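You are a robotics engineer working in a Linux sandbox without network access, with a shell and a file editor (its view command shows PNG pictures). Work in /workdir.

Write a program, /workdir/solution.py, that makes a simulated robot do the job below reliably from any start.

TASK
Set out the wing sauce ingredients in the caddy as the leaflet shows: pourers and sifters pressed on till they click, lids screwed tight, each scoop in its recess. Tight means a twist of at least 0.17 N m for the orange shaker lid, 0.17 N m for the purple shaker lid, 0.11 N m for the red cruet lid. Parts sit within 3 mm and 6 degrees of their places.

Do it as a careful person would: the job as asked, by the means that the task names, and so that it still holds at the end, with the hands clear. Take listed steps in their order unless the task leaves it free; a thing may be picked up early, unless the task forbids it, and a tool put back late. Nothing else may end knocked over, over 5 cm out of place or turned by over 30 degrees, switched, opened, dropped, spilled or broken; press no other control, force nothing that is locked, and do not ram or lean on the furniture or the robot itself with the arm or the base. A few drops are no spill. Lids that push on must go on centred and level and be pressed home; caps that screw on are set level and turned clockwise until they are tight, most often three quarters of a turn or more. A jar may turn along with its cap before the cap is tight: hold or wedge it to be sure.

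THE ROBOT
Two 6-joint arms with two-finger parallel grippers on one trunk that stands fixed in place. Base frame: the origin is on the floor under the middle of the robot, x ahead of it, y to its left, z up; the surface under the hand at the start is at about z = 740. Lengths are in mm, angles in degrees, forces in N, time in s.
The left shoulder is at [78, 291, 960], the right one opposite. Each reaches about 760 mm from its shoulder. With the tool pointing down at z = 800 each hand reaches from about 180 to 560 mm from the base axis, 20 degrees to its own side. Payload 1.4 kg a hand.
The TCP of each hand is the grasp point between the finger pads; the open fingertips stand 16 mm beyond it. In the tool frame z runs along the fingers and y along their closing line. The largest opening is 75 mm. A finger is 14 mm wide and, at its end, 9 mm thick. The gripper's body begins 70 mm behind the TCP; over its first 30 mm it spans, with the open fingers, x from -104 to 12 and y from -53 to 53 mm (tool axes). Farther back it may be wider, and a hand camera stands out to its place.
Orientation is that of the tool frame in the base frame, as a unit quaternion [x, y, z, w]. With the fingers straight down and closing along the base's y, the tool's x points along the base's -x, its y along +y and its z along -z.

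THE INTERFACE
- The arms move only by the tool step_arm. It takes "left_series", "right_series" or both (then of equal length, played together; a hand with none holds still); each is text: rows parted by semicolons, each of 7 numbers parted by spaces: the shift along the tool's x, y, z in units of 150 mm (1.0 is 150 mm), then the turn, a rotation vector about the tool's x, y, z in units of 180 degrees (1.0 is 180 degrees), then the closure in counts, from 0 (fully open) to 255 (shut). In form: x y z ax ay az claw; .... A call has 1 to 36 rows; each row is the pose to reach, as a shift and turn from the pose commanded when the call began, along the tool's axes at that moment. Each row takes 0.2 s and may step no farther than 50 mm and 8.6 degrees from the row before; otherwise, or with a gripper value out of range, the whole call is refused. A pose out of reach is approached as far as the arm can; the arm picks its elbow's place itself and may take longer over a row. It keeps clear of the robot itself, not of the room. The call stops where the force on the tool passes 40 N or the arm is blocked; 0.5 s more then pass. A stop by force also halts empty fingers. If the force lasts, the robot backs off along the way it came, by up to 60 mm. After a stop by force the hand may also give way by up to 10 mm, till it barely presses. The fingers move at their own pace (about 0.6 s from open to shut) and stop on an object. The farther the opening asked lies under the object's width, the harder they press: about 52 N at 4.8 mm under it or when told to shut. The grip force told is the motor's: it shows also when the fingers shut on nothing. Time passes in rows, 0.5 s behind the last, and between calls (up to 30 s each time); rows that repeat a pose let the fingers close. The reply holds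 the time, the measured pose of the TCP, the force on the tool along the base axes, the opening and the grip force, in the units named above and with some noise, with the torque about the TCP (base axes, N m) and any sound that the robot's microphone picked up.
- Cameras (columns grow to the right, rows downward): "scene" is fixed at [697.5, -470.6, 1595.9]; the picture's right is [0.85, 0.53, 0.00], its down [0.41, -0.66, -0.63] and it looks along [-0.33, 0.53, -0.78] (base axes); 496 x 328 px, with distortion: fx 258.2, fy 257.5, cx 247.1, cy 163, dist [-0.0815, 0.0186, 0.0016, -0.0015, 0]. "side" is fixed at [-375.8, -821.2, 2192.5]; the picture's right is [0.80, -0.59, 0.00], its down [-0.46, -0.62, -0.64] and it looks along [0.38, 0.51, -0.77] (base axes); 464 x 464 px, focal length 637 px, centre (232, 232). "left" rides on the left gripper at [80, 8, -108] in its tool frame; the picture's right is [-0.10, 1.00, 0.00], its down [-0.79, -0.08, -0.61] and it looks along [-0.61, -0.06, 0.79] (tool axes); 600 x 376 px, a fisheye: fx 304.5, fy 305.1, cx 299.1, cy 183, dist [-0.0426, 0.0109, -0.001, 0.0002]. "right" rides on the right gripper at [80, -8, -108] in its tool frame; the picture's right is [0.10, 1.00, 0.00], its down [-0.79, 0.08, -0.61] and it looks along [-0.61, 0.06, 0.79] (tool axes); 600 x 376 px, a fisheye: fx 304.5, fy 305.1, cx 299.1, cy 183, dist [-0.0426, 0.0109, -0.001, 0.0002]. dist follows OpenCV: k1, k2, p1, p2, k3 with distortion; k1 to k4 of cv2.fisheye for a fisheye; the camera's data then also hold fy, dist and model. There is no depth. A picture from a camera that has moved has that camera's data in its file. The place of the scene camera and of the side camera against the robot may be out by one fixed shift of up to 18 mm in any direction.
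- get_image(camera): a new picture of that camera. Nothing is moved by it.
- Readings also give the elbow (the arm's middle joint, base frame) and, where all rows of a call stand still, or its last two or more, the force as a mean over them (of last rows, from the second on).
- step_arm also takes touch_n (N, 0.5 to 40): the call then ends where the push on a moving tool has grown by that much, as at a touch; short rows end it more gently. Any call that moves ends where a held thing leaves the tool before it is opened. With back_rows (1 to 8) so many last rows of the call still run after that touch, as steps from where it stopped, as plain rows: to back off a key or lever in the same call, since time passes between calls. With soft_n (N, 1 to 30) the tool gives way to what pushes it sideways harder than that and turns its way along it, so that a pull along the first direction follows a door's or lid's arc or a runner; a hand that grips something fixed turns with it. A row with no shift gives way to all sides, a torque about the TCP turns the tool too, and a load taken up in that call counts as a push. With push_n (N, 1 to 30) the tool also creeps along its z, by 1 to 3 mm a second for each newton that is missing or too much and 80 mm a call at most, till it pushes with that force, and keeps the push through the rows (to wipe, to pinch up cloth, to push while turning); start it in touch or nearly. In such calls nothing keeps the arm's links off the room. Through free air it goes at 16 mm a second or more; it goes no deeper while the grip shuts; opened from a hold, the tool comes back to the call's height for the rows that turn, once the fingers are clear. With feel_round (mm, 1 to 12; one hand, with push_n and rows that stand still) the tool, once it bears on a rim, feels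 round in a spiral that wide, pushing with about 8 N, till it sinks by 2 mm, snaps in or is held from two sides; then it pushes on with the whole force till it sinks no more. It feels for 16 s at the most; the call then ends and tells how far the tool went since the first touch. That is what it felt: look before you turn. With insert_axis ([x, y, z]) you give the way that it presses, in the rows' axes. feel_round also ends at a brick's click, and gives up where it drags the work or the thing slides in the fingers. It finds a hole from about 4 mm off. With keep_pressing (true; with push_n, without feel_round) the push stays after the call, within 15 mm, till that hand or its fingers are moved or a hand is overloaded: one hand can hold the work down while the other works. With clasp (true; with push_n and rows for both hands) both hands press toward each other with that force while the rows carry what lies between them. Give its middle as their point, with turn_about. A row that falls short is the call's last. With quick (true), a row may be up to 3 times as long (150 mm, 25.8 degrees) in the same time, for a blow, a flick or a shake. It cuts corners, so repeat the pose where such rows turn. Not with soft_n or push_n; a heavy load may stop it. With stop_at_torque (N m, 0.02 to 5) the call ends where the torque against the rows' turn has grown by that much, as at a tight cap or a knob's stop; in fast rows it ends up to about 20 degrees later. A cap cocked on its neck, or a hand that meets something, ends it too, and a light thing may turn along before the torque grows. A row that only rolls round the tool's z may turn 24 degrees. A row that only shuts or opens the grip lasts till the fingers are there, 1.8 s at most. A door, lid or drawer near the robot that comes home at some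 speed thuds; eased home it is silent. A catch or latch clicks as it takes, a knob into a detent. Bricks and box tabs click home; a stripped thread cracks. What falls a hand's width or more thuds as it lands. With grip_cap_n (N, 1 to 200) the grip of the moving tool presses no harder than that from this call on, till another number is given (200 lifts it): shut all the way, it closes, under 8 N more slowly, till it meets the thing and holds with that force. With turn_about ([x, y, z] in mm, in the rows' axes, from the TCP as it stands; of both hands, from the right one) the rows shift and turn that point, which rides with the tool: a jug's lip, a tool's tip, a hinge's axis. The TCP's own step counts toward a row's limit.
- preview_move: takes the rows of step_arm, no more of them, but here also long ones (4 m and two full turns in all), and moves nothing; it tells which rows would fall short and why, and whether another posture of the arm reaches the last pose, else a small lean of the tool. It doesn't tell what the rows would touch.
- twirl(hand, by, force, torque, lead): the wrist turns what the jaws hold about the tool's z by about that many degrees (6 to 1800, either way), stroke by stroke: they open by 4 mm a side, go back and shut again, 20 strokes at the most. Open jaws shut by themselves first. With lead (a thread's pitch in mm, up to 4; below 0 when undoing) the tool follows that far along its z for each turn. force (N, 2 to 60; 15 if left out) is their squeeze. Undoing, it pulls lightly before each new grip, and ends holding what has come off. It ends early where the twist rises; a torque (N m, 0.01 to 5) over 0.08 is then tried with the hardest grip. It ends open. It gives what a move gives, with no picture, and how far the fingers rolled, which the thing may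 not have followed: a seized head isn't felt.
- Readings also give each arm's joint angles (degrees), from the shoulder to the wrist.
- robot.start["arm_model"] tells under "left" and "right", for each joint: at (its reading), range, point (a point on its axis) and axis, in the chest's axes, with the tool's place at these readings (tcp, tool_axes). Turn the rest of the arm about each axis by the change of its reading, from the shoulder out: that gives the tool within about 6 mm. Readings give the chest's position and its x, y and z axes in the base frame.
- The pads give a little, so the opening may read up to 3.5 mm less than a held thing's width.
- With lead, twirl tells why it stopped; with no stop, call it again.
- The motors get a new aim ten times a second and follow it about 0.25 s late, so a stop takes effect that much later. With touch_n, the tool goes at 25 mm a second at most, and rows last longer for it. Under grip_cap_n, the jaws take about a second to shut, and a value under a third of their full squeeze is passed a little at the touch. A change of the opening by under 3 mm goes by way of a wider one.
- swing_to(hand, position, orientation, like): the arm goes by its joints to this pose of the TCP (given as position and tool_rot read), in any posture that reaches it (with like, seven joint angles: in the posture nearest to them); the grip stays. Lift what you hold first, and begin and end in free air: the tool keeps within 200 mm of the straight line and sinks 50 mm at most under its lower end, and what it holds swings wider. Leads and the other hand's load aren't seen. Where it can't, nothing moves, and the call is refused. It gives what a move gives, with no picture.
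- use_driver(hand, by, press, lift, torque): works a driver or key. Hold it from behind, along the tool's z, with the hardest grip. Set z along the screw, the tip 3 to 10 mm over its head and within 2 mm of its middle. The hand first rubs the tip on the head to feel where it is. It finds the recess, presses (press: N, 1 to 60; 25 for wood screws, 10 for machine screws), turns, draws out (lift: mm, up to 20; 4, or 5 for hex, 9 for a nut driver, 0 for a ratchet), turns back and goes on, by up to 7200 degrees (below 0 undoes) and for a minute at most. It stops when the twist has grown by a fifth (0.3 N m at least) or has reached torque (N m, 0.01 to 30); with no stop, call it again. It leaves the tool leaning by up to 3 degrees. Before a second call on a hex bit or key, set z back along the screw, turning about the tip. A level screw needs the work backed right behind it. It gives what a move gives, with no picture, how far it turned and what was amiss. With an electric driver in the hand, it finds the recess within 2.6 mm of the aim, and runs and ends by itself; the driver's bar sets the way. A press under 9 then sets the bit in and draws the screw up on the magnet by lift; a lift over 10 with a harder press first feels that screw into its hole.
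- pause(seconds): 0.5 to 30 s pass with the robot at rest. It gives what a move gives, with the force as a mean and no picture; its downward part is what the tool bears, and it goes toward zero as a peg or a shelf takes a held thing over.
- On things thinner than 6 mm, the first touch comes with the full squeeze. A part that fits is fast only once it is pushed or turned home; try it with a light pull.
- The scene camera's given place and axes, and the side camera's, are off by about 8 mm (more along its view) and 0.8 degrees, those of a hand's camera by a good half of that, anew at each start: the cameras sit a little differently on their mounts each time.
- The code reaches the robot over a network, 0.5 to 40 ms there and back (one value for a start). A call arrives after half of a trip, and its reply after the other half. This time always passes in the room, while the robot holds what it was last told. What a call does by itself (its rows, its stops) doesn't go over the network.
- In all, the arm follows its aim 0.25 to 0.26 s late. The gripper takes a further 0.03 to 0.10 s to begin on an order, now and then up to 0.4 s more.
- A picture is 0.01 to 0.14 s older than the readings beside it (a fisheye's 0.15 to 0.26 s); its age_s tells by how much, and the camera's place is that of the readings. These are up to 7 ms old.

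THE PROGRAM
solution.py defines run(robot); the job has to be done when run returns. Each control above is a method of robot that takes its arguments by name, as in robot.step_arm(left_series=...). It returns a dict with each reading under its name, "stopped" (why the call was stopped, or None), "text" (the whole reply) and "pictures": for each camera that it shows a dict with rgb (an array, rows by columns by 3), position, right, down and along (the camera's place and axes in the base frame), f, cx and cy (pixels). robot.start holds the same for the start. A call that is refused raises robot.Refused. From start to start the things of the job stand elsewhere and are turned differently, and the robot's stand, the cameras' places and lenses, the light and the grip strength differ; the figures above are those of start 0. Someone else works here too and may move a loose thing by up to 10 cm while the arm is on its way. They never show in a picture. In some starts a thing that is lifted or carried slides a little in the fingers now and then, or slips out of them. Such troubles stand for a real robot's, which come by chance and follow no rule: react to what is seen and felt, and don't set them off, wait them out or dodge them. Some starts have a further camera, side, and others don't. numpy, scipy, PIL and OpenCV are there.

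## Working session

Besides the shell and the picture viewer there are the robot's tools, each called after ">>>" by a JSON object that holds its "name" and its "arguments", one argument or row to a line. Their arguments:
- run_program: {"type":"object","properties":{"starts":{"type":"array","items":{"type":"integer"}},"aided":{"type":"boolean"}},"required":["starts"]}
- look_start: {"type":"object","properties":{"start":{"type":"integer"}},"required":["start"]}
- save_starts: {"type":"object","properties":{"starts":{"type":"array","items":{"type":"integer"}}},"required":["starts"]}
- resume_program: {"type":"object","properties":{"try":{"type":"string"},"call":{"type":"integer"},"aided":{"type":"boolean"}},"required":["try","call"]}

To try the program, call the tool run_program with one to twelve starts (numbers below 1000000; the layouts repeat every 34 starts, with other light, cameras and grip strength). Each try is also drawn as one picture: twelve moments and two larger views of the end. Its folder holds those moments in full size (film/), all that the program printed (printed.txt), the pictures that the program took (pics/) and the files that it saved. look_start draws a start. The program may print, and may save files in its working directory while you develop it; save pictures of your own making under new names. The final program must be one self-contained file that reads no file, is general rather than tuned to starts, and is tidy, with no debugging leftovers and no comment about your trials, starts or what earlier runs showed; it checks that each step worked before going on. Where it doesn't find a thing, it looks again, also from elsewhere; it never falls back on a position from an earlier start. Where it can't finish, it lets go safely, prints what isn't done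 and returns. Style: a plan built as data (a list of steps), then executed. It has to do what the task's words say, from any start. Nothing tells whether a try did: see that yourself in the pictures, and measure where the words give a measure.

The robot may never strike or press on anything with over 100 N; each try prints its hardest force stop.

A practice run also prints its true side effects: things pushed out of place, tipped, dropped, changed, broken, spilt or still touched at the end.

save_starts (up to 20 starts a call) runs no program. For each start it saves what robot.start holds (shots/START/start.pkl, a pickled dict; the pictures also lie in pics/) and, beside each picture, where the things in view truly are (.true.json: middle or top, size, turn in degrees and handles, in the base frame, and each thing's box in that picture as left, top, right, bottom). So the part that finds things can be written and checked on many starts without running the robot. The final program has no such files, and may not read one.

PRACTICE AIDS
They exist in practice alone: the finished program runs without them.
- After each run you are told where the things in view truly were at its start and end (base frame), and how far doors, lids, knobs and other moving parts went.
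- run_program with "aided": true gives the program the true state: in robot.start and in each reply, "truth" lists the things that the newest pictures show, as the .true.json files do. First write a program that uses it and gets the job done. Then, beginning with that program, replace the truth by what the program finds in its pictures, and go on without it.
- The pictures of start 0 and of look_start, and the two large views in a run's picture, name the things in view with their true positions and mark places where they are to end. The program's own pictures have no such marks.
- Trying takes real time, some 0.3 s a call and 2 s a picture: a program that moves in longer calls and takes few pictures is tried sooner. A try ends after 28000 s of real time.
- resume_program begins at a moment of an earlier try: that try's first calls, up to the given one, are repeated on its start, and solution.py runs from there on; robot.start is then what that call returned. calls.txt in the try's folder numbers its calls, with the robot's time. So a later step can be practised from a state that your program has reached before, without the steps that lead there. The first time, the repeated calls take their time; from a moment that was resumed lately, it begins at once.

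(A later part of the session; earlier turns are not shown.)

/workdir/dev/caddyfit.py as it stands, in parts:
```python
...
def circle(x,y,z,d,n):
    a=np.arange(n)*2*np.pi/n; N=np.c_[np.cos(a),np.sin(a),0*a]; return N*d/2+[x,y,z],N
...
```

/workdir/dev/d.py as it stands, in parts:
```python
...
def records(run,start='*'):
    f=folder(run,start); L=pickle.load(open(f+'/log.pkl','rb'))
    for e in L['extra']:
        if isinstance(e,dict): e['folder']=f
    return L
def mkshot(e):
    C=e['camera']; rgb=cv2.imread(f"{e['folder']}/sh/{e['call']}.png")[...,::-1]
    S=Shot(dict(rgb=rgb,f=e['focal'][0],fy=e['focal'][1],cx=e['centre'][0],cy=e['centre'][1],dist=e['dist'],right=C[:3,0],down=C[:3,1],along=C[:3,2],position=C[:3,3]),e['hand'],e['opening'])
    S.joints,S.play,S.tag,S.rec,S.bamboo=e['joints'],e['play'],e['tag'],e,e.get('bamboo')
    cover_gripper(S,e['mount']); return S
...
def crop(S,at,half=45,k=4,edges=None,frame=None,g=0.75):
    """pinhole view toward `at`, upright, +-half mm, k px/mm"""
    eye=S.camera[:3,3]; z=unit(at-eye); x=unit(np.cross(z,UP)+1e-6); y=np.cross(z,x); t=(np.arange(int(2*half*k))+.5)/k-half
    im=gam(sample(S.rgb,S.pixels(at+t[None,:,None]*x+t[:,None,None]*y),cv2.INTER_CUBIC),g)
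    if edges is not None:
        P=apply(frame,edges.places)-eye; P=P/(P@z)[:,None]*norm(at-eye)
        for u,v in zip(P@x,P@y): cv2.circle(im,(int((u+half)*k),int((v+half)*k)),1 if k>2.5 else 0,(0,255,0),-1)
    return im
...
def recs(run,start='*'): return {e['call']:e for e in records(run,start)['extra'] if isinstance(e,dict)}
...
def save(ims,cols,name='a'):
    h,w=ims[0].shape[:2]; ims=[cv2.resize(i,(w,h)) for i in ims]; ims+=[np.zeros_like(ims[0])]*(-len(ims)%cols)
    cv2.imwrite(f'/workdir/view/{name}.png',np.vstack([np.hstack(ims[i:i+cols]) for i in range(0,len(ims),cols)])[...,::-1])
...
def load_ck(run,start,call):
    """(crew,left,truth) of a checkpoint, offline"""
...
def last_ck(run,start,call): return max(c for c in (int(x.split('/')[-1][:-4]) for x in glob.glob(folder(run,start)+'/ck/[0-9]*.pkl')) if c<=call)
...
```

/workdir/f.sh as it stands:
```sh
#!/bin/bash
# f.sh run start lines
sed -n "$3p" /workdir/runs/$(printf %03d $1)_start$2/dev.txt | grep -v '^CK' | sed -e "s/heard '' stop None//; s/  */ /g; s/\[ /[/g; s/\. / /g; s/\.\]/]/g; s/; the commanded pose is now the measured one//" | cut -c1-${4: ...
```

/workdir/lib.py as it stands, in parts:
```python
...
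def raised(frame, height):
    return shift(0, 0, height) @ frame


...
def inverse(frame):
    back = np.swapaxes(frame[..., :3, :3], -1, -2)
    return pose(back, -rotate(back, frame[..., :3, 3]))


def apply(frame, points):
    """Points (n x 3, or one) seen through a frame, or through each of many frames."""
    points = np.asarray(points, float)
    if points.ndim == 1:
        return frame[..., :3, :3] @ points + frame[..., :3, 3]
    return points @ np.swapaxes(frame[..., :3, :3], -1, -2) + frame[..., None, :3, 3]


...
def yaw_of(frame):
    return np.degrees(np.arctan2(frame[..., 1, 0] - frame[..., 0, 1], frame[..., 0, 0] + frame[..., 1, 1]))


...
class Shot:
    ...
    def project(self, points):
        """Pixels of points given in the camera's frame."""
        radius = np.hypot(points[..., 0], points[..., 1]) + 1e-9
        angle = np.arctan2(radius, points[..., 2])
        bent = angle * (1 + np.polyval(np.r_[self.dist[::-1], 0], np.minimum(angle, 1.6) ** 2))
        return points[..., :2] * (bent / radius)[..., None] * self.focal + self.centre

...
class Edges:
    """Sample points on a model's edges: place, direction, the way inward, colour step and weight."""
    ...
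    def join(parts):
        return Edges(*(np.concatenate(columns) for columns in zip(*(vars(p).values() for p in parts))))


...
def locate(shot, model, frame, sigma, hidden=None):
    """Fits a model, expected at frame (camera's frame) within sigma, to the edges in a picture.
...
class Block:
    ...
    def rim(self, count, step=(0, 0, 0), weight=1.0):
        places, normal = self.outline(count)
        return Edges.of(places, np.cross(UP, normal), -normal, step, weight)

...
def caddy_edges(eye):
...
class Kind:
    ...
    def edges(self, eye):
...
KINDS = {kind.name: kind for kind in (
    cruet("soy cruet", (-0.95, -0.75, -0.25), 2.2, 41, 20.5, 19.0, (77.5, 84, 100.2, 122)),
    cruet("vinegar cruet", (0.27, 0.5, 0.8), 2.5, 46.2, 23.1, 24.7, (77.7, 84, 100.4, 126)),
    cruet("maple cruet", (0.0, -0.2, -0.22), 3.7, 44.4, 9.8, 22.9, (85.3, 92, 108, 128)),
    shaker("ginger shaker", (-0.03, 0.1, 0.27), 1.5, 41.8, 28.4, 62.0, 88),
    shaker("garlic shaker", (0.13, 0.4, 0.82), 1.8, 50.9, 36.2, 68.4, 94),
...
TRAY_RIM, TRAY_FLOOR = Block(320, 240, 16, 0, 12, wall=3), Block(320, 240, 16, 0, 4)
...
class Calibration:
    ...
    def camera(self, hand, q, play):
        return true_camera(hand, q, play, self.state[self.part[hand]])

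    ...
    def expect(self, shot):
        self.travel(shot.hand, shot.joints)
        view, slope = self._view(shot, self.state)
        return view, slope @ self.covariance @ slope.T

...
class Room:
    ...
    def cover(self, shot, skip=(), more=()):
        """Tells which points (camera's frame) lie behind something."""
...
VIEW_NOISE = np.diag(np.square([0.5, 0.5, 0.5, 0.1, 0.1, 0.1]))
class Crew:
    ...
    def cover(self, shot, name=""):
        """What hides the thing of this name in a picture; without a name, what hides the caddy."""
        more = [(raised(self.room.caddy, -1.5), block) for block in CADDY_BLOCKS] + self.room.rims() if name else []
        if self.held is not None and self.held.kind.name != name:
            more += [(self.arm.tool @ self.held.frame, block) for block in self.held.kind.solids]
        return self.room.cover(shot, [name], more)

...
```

View /workdir/view/a.png

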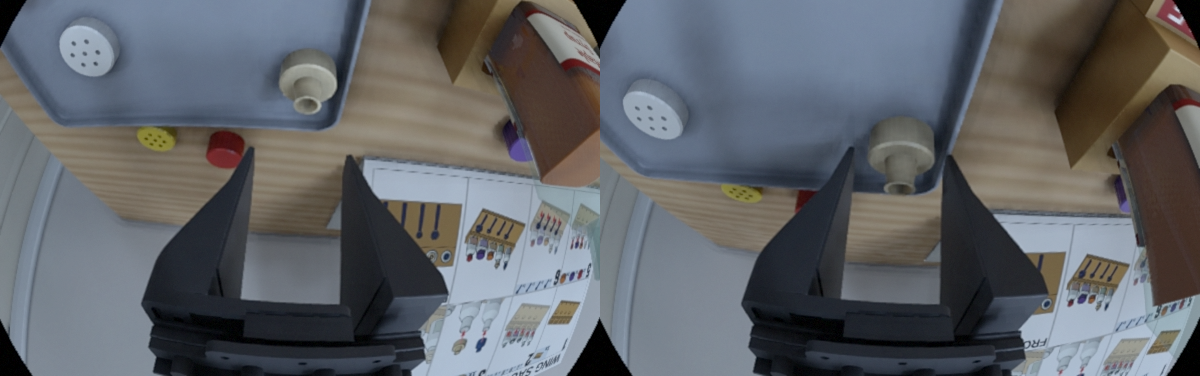

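```bash
cd /workdir; ./py <<'E'
crew,left,truth=load_ck(32,36,last_ck(32,36,295)); room=crew.room
R=recs(32,36); ims=[]
print([ (n,t['centre'],t['size'],t['yaw']) for n,t in truth.items() if n not in KINDS])
tray=min(room.trays,key=lambda t:t[1,3]); print(tray[:3,3],yaw_of(tray))
for c in (283,286,290):
    S=mkshot(R[c]); f=[x for x in R[c]['fits'] if x[0]=='beige pourer'][-1]; F=S.camera@f[1]
    fit=locate(S,tray_edges,inverse(S.camera)@raised(tray,F[2,3]-744),np.array([3.5,3.5,1,.2,.2,.7]),room.cover(S))
    G=S.camera@fit.frame; print(c,fit.support,fit.seen,G[:3,3],yaw_of(G),'pourer in tray',apply(inverse(G),F[:3,3]))
    at=F[:3,3]+[0,15,5]
    E=Edges.join([TRAY_RIM.rim(400)])
    ims+=[crop(S,at,45,4,None,None,.7),crop(S,at,45,4,E,tray,.7),crop(S,at,45,4,E,G,.7)]
save(ims,3)
E
```

```text
[('bamboo caddy', [375.0, 22.0, 757.0], [324.0, 220.0, 34.0], -89.0)]
[ 411.15 -292.74  740.  ] 1.884545585261251
283 0.6132548595609352 0.32857142857142857 [ 410.54 -305.32  739.7 ] 2.1978934507547048 pourer in tray [111.07 105.47   5.21]
286 0.923052788198339 0.37142857142857144 [ 409.01 -293.69  742.18] 1.8503236598250747 pourer in tray [109.78  96.12   3.35]
290 0.7264970599269607 0.3142857142857143 [ 410.3  -293.56  741.9 ] 1.8122052416721601 pourer in tray [108.69  96.12   2.99]
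```

View /workdir/view/a.png

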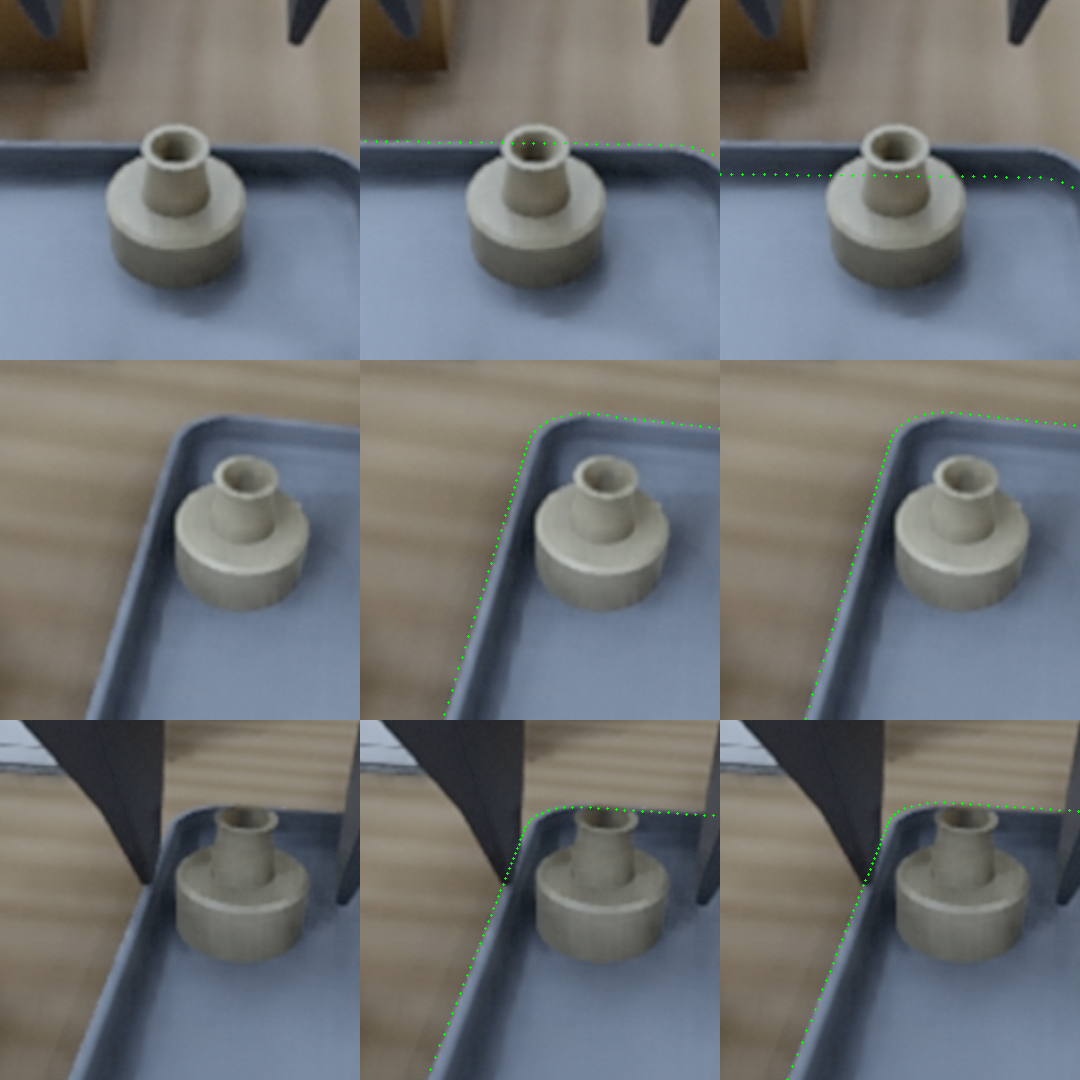

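```bash
cd /workdir; grep -B2 'caddy does not' runs/032_start{45,60,43}/dev.txt | grep -o 'start[0-9]*/dev.txt-[0-9]* ' | sort -u | tr '\n' ' '; ./py <<'E'
ims=[]
def one(s,c):
    crew,left,truth=load_ck(32,s,last_ck(32,s,c)); S=mkshot(recs(32,s)[c]); view,cov=crew.calibration.expect(S)
    hid=crew.room.cover(S); fit=locate(S,caddy_edges,view,cov+VIEW_NOISE,hid); print(s,c,'%.2f %.2f %.1f'%(fit.support,fit.seen,fit.surprise))
    im=gam(S.rgb); E=caddy_edges(inverse(fit.frame)[:3,3]); P=apply(fit.frame,E.places)
    for u,h in zip(S.project(P),hid(P)): cv2.circle(im,(int(u[0]),int(u[1])),1,(255,0,0) if h else (0,255,0),-1)
    ims.append(im)
one(41,760); one(41,775); one(60,384+0) if 384 in recs(32,60) else None
ims.append(gam(mkshot(recs(32,45)[495]).rgb)); ims.append(gam(mkshot(recs(32,45)[355]).rgb))
save(ims,2)
E
```

```text
start43/dev.txt-947  start43/dev.txt-954  start43/dev.txt-961  start43/dev.txt-968  start45/dev.txt-1233  start60/dev.txt-382  start60/dev.txt-389  start60/dev.txt-915  start60/dev.txt-922  41 760 0.55 0.60 1.0
41 775 0.50 0.62 0.6
```

View /workdir/view/a.png

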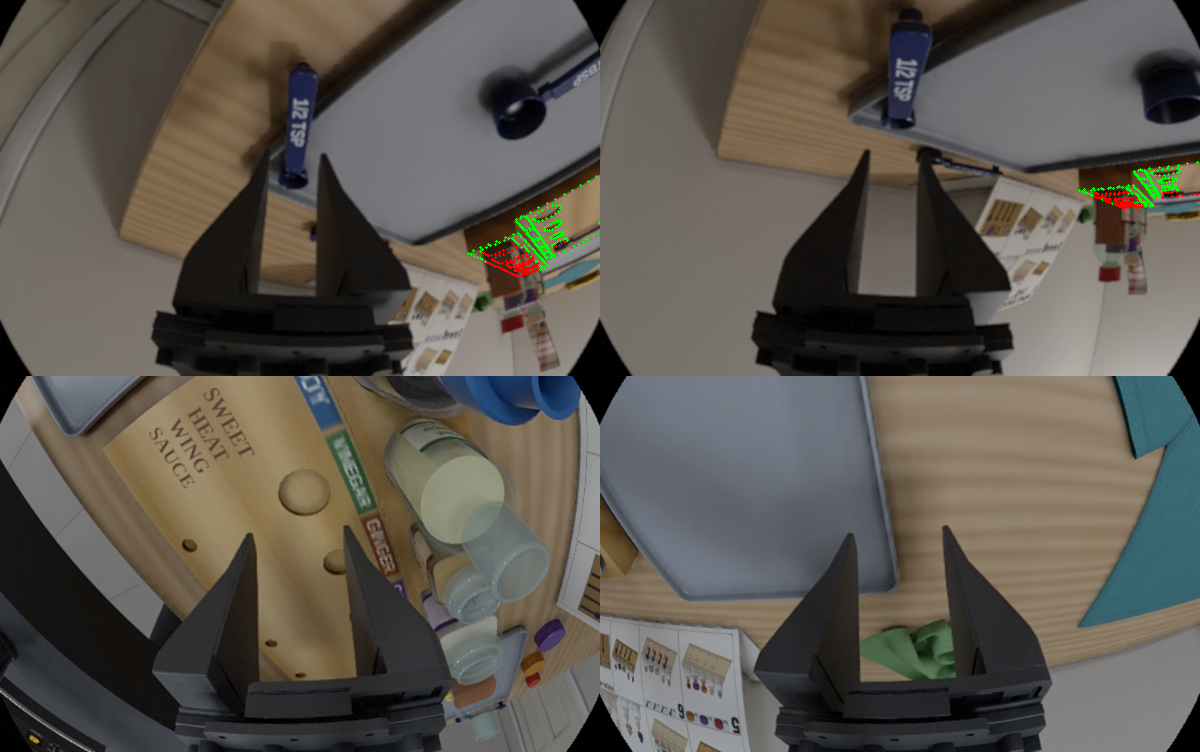

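```bash
cd /workdir; ./py <<'E'
ims=[]
def three(s,c,n,half=36,k=5):
    e=recs(32,s)[c]; S=mkshot(e); f=[x for x in e['fits'] if x[0]==n][-1]; K=KINDS[n]; F=S.camera@f[1]; at=apply(F,[0,0,K.top*.55])
    return [crop(S,at,half,k,None,None,.6),crop(S,at,half,k,K.edges(inverse(f[5])[:3,3]),S.camera@f[5],.6),crop(S,at,half,k,K.edges(inverse(f[1])[:3,3]),F,.6)]
ims+=three(60,525,'purple shaker lid')+three(53,694,'purple shaker lid')
ims+=three(35,74,'ginger shaker',52,180/52)+three(43,185,'garlic shaker',52,180/52)
save(ims,3)
E
```

```text
(no output)
```

View /workdir/view/a.png

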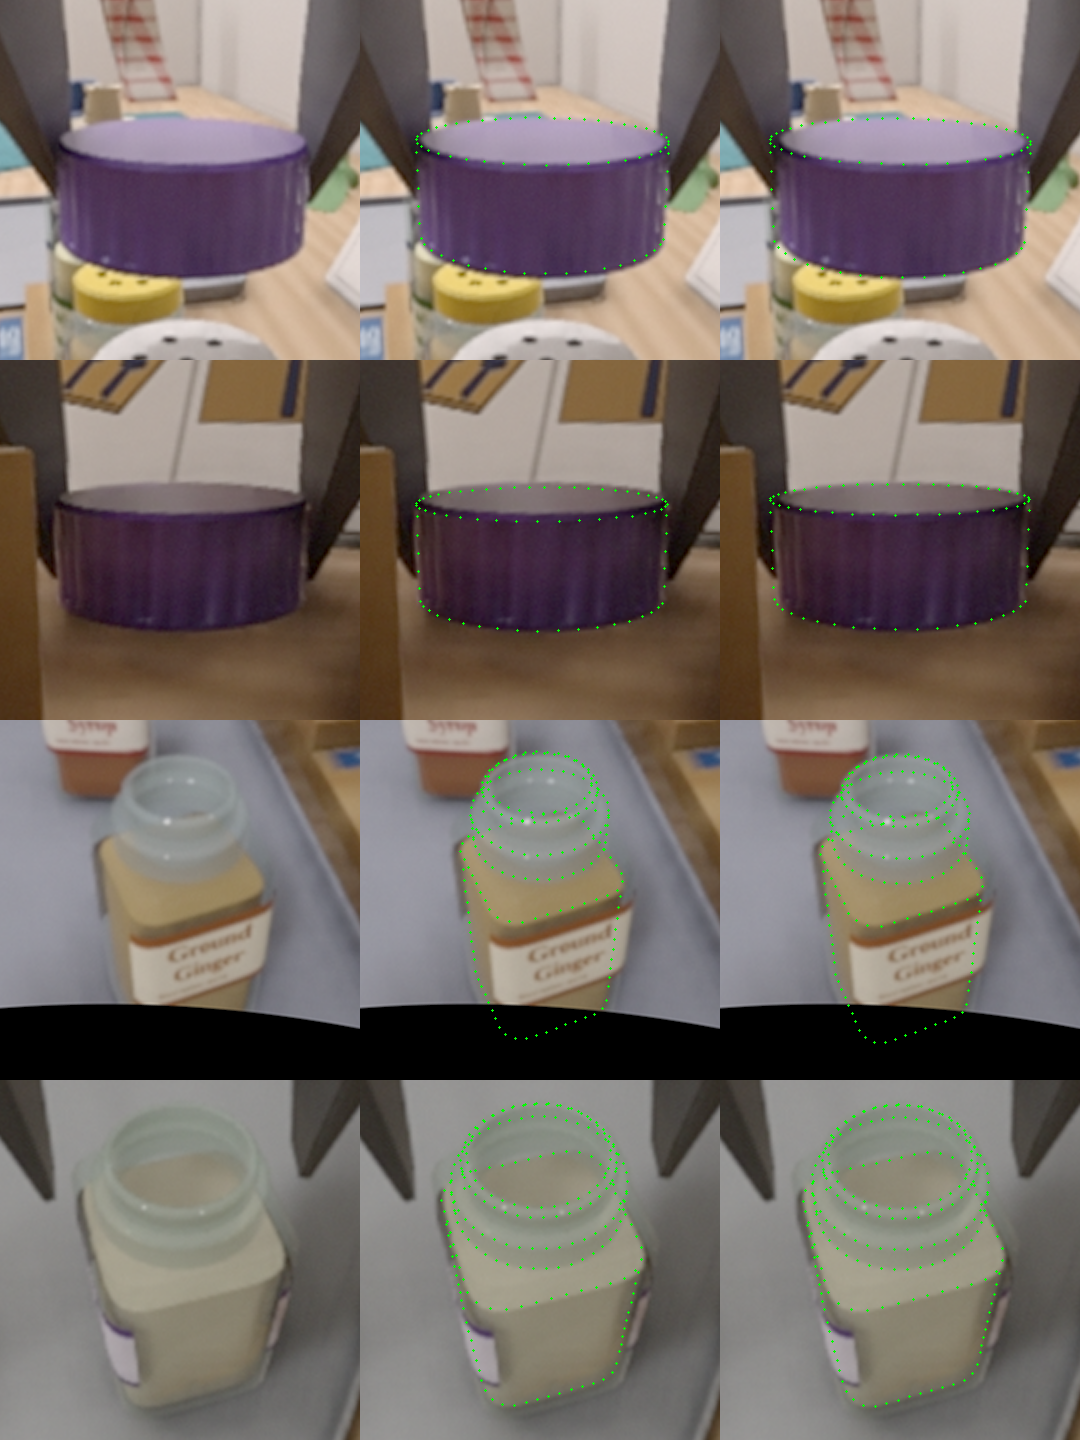

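```bash
cd /workdir; ./py <<'E'
for s,cs in ((35,(122,123,185,186,751,752)),(37,(393,394))):
    L=records(32,s)
    for c in cs:
        n,k,r,tag=L['log'][c-1]; h=[x for x in('left','right') if x+'_width' in r]
        print(s,c,n,{a:b for a,b in r.items() if any(w in a for w in('width','grasp','heard','clock'))})
L=records(32,60)
for c in range(811,820):
    r=L['log'][c-1][2]; print(c,r['right_position'],r['right_joint angles'],r['stopped'])
crew,left,truth=load_ck(32,35,last_ck(32,35,660)); room=crew.room
print(last_ck(32,35,660),{n:F[:3,3].round() for n,F in room.loose.items()},room.leaflet[:3,3],yaw_of(room.leaflet),[t[:3,3] for t in room.trays])
R=recs(32,35); cs=[c for c in R if 650<c<668]; print(cs); save([gam(mkshot(R[c]).rgb) for c in cs[:2]],2)
E
./f.sh 32 35 128,137
```

```text
35 122 step_arm {'clock': 262.4, 'left_width': 0.1, 'left_grasp_force': 41.7, 'right_width': 74.9, 'right_grasp_force': 0.0}
35 123 step_arm {'clock': 263.9, 'left_width': 10.7, 'left_grasp_force': 0.0, 'right_width': 74.9, 'right_grasp_force': 0.1}
35 185 step_arm {'clock': 363.1, 'left_width': 0.1, 'left_grasp_force': 37.6, 'right_width': 74.9, 'right_grasp_force': 0.1}
35 186 step_arm {'clock': 364.7, 'left_width': 10.9, 'left_grasp_force': 0.1, 'right_width': 74.9, 'right_grasp_force': 0.1}
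35 751 step_arm {'clock': 1520.3, 'left_width': 36.6, 'left_grasp_force': 0.0, 'right_width': 0.0, 'right_grasp_force': 42.2, 'heard': 'thud'}
35 752 step_arm {'clock': 1521.8, 'left_width': 36.6, 'left_grasp_force': 0.0, 'right_width': 11.0, 'right_grasp_force': 0.1}
37 393 step_arm {'clock': 744.0, 'left_width': 0.0, 'left_grasp_force': 41.9, 'right_width': 74.6, 'right_grasp_force': 0.2}
37 394 step_arm {'clock': 745.6, 'left_width': 11.0, 'left_grasp_force': 0.0, 'right_width': 74.6, 'right_grasp_force': 0.1}
811 [503.1, -402.0, 927.7] [-14.8, 48.3, 0.0, 47.3, 79.8, 95.2, 43.3] None
812 [503.1, -402.0, 927.7] [-14.8, 48.3, 0.0, 47.3, 79.8, 95.2, 43.3] None
654 see soy ok sup 0.63 seen 0.77 ch [0 0.9 0 -0.1 -0 -0 ] lean 0.1 err [-0.7 -0.4 0 ]
654 left 0.9 true [-126 75 10] yaw 60 tilt 0 seat [-125.9 74.2 10 ]
654 STEP set_in soy cruet True 41 calls cpu 9
654 take beige right
658 caddy sup 0.74 seen 0.45 surprise 0.8 d [0.1 0.4 -0.3 -0 -0 -0 ]
658 see beige ok sup 0.77 seen 0.84 ch [0.9 -1.4 0.5 0 -0 -0 ] lean 0.0 err [0.8 0.8 1 ]
658 see TB NO sup 0.00 seen 0.00 ch [0 0 0 0 0 0] lean 0.5 err [0.6 3.3 -0 ]
beige pourer: no hold is free
beige pourer: no hand can bring it there
Traceback (most recent call last):
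  File "<string>", line 2, in <module>
    import sys; exec(sys.stdin.read())
                ~~~~^^^^^^^^^^^^^^^^^^
  File "<string>", line 8, in <module>
KeyError: 'right_position'
```

View /workdir/view/a.png

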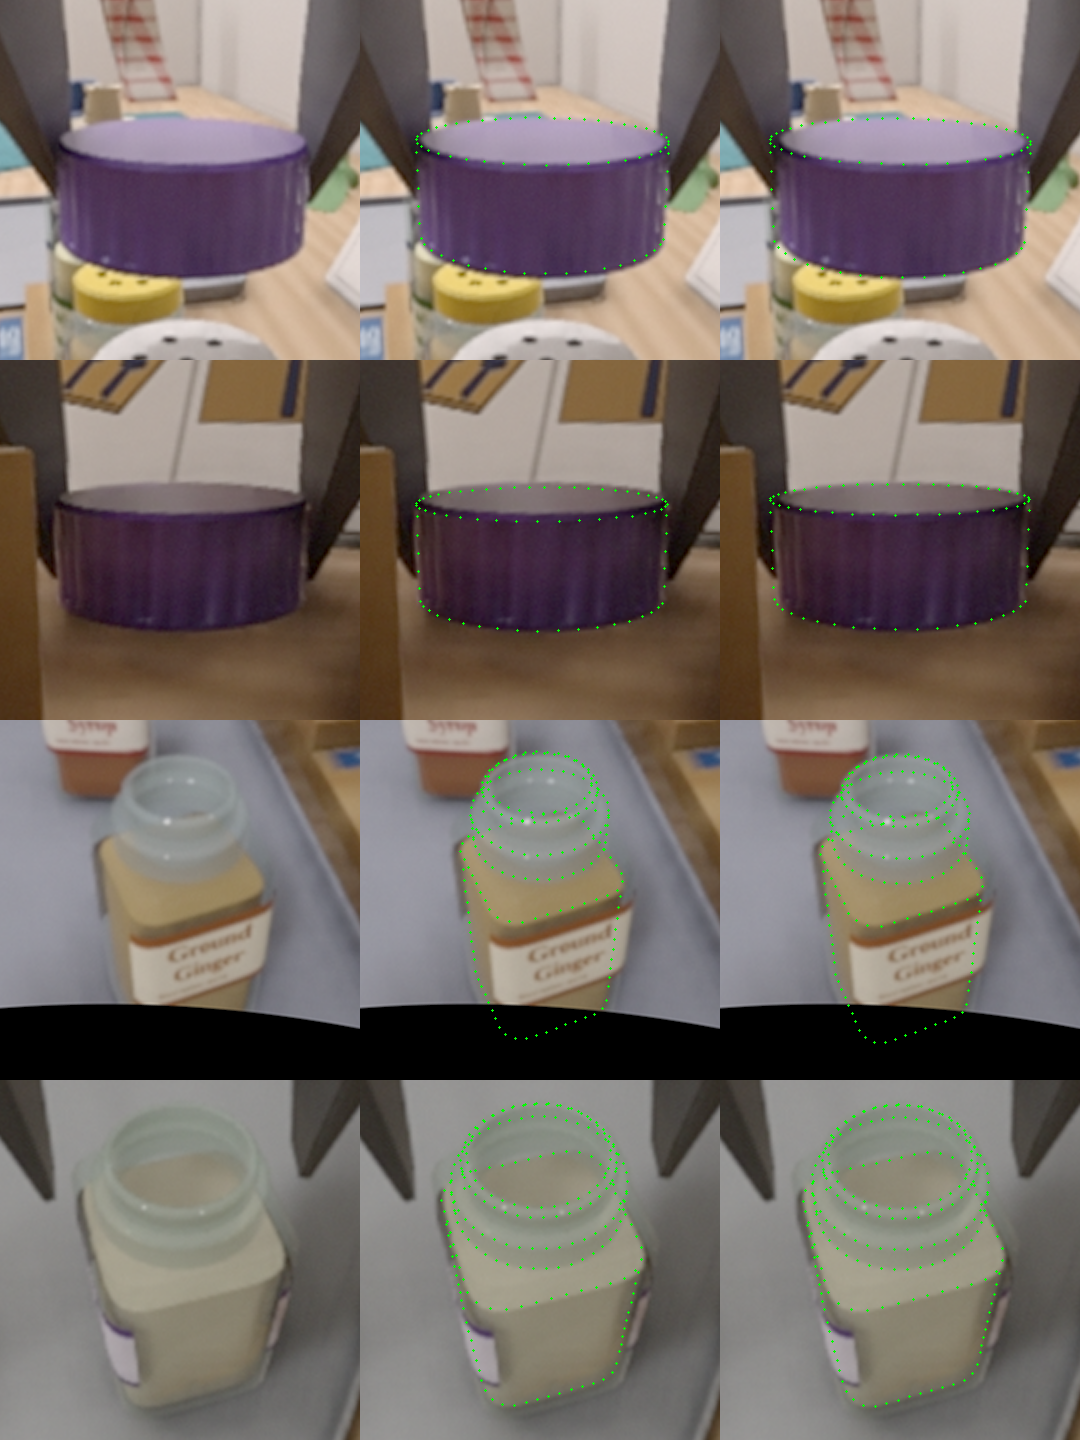

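```bash
cd /workdir; ls; wc -l src/*
```

```text
build.py
dev
f.sh
kin.py
lib.py
mk.sh
pics
py
runs
shots
solution.py
src
start0
tools
view
   191 src/00_geometry.py
   257 src/01_vision.py
   141 src/02_shapes.py
   112 src/02t_things.py
   150 src/03_calibration.py
   186 src/04_arm.py
   124 src/05_planning.py
   249 src/06_room.py
   238 src/07_crew.py
   131 src/08_holds.py
   317 src/09_handling.py
   146 src/10_plan.py
  2242 total
```

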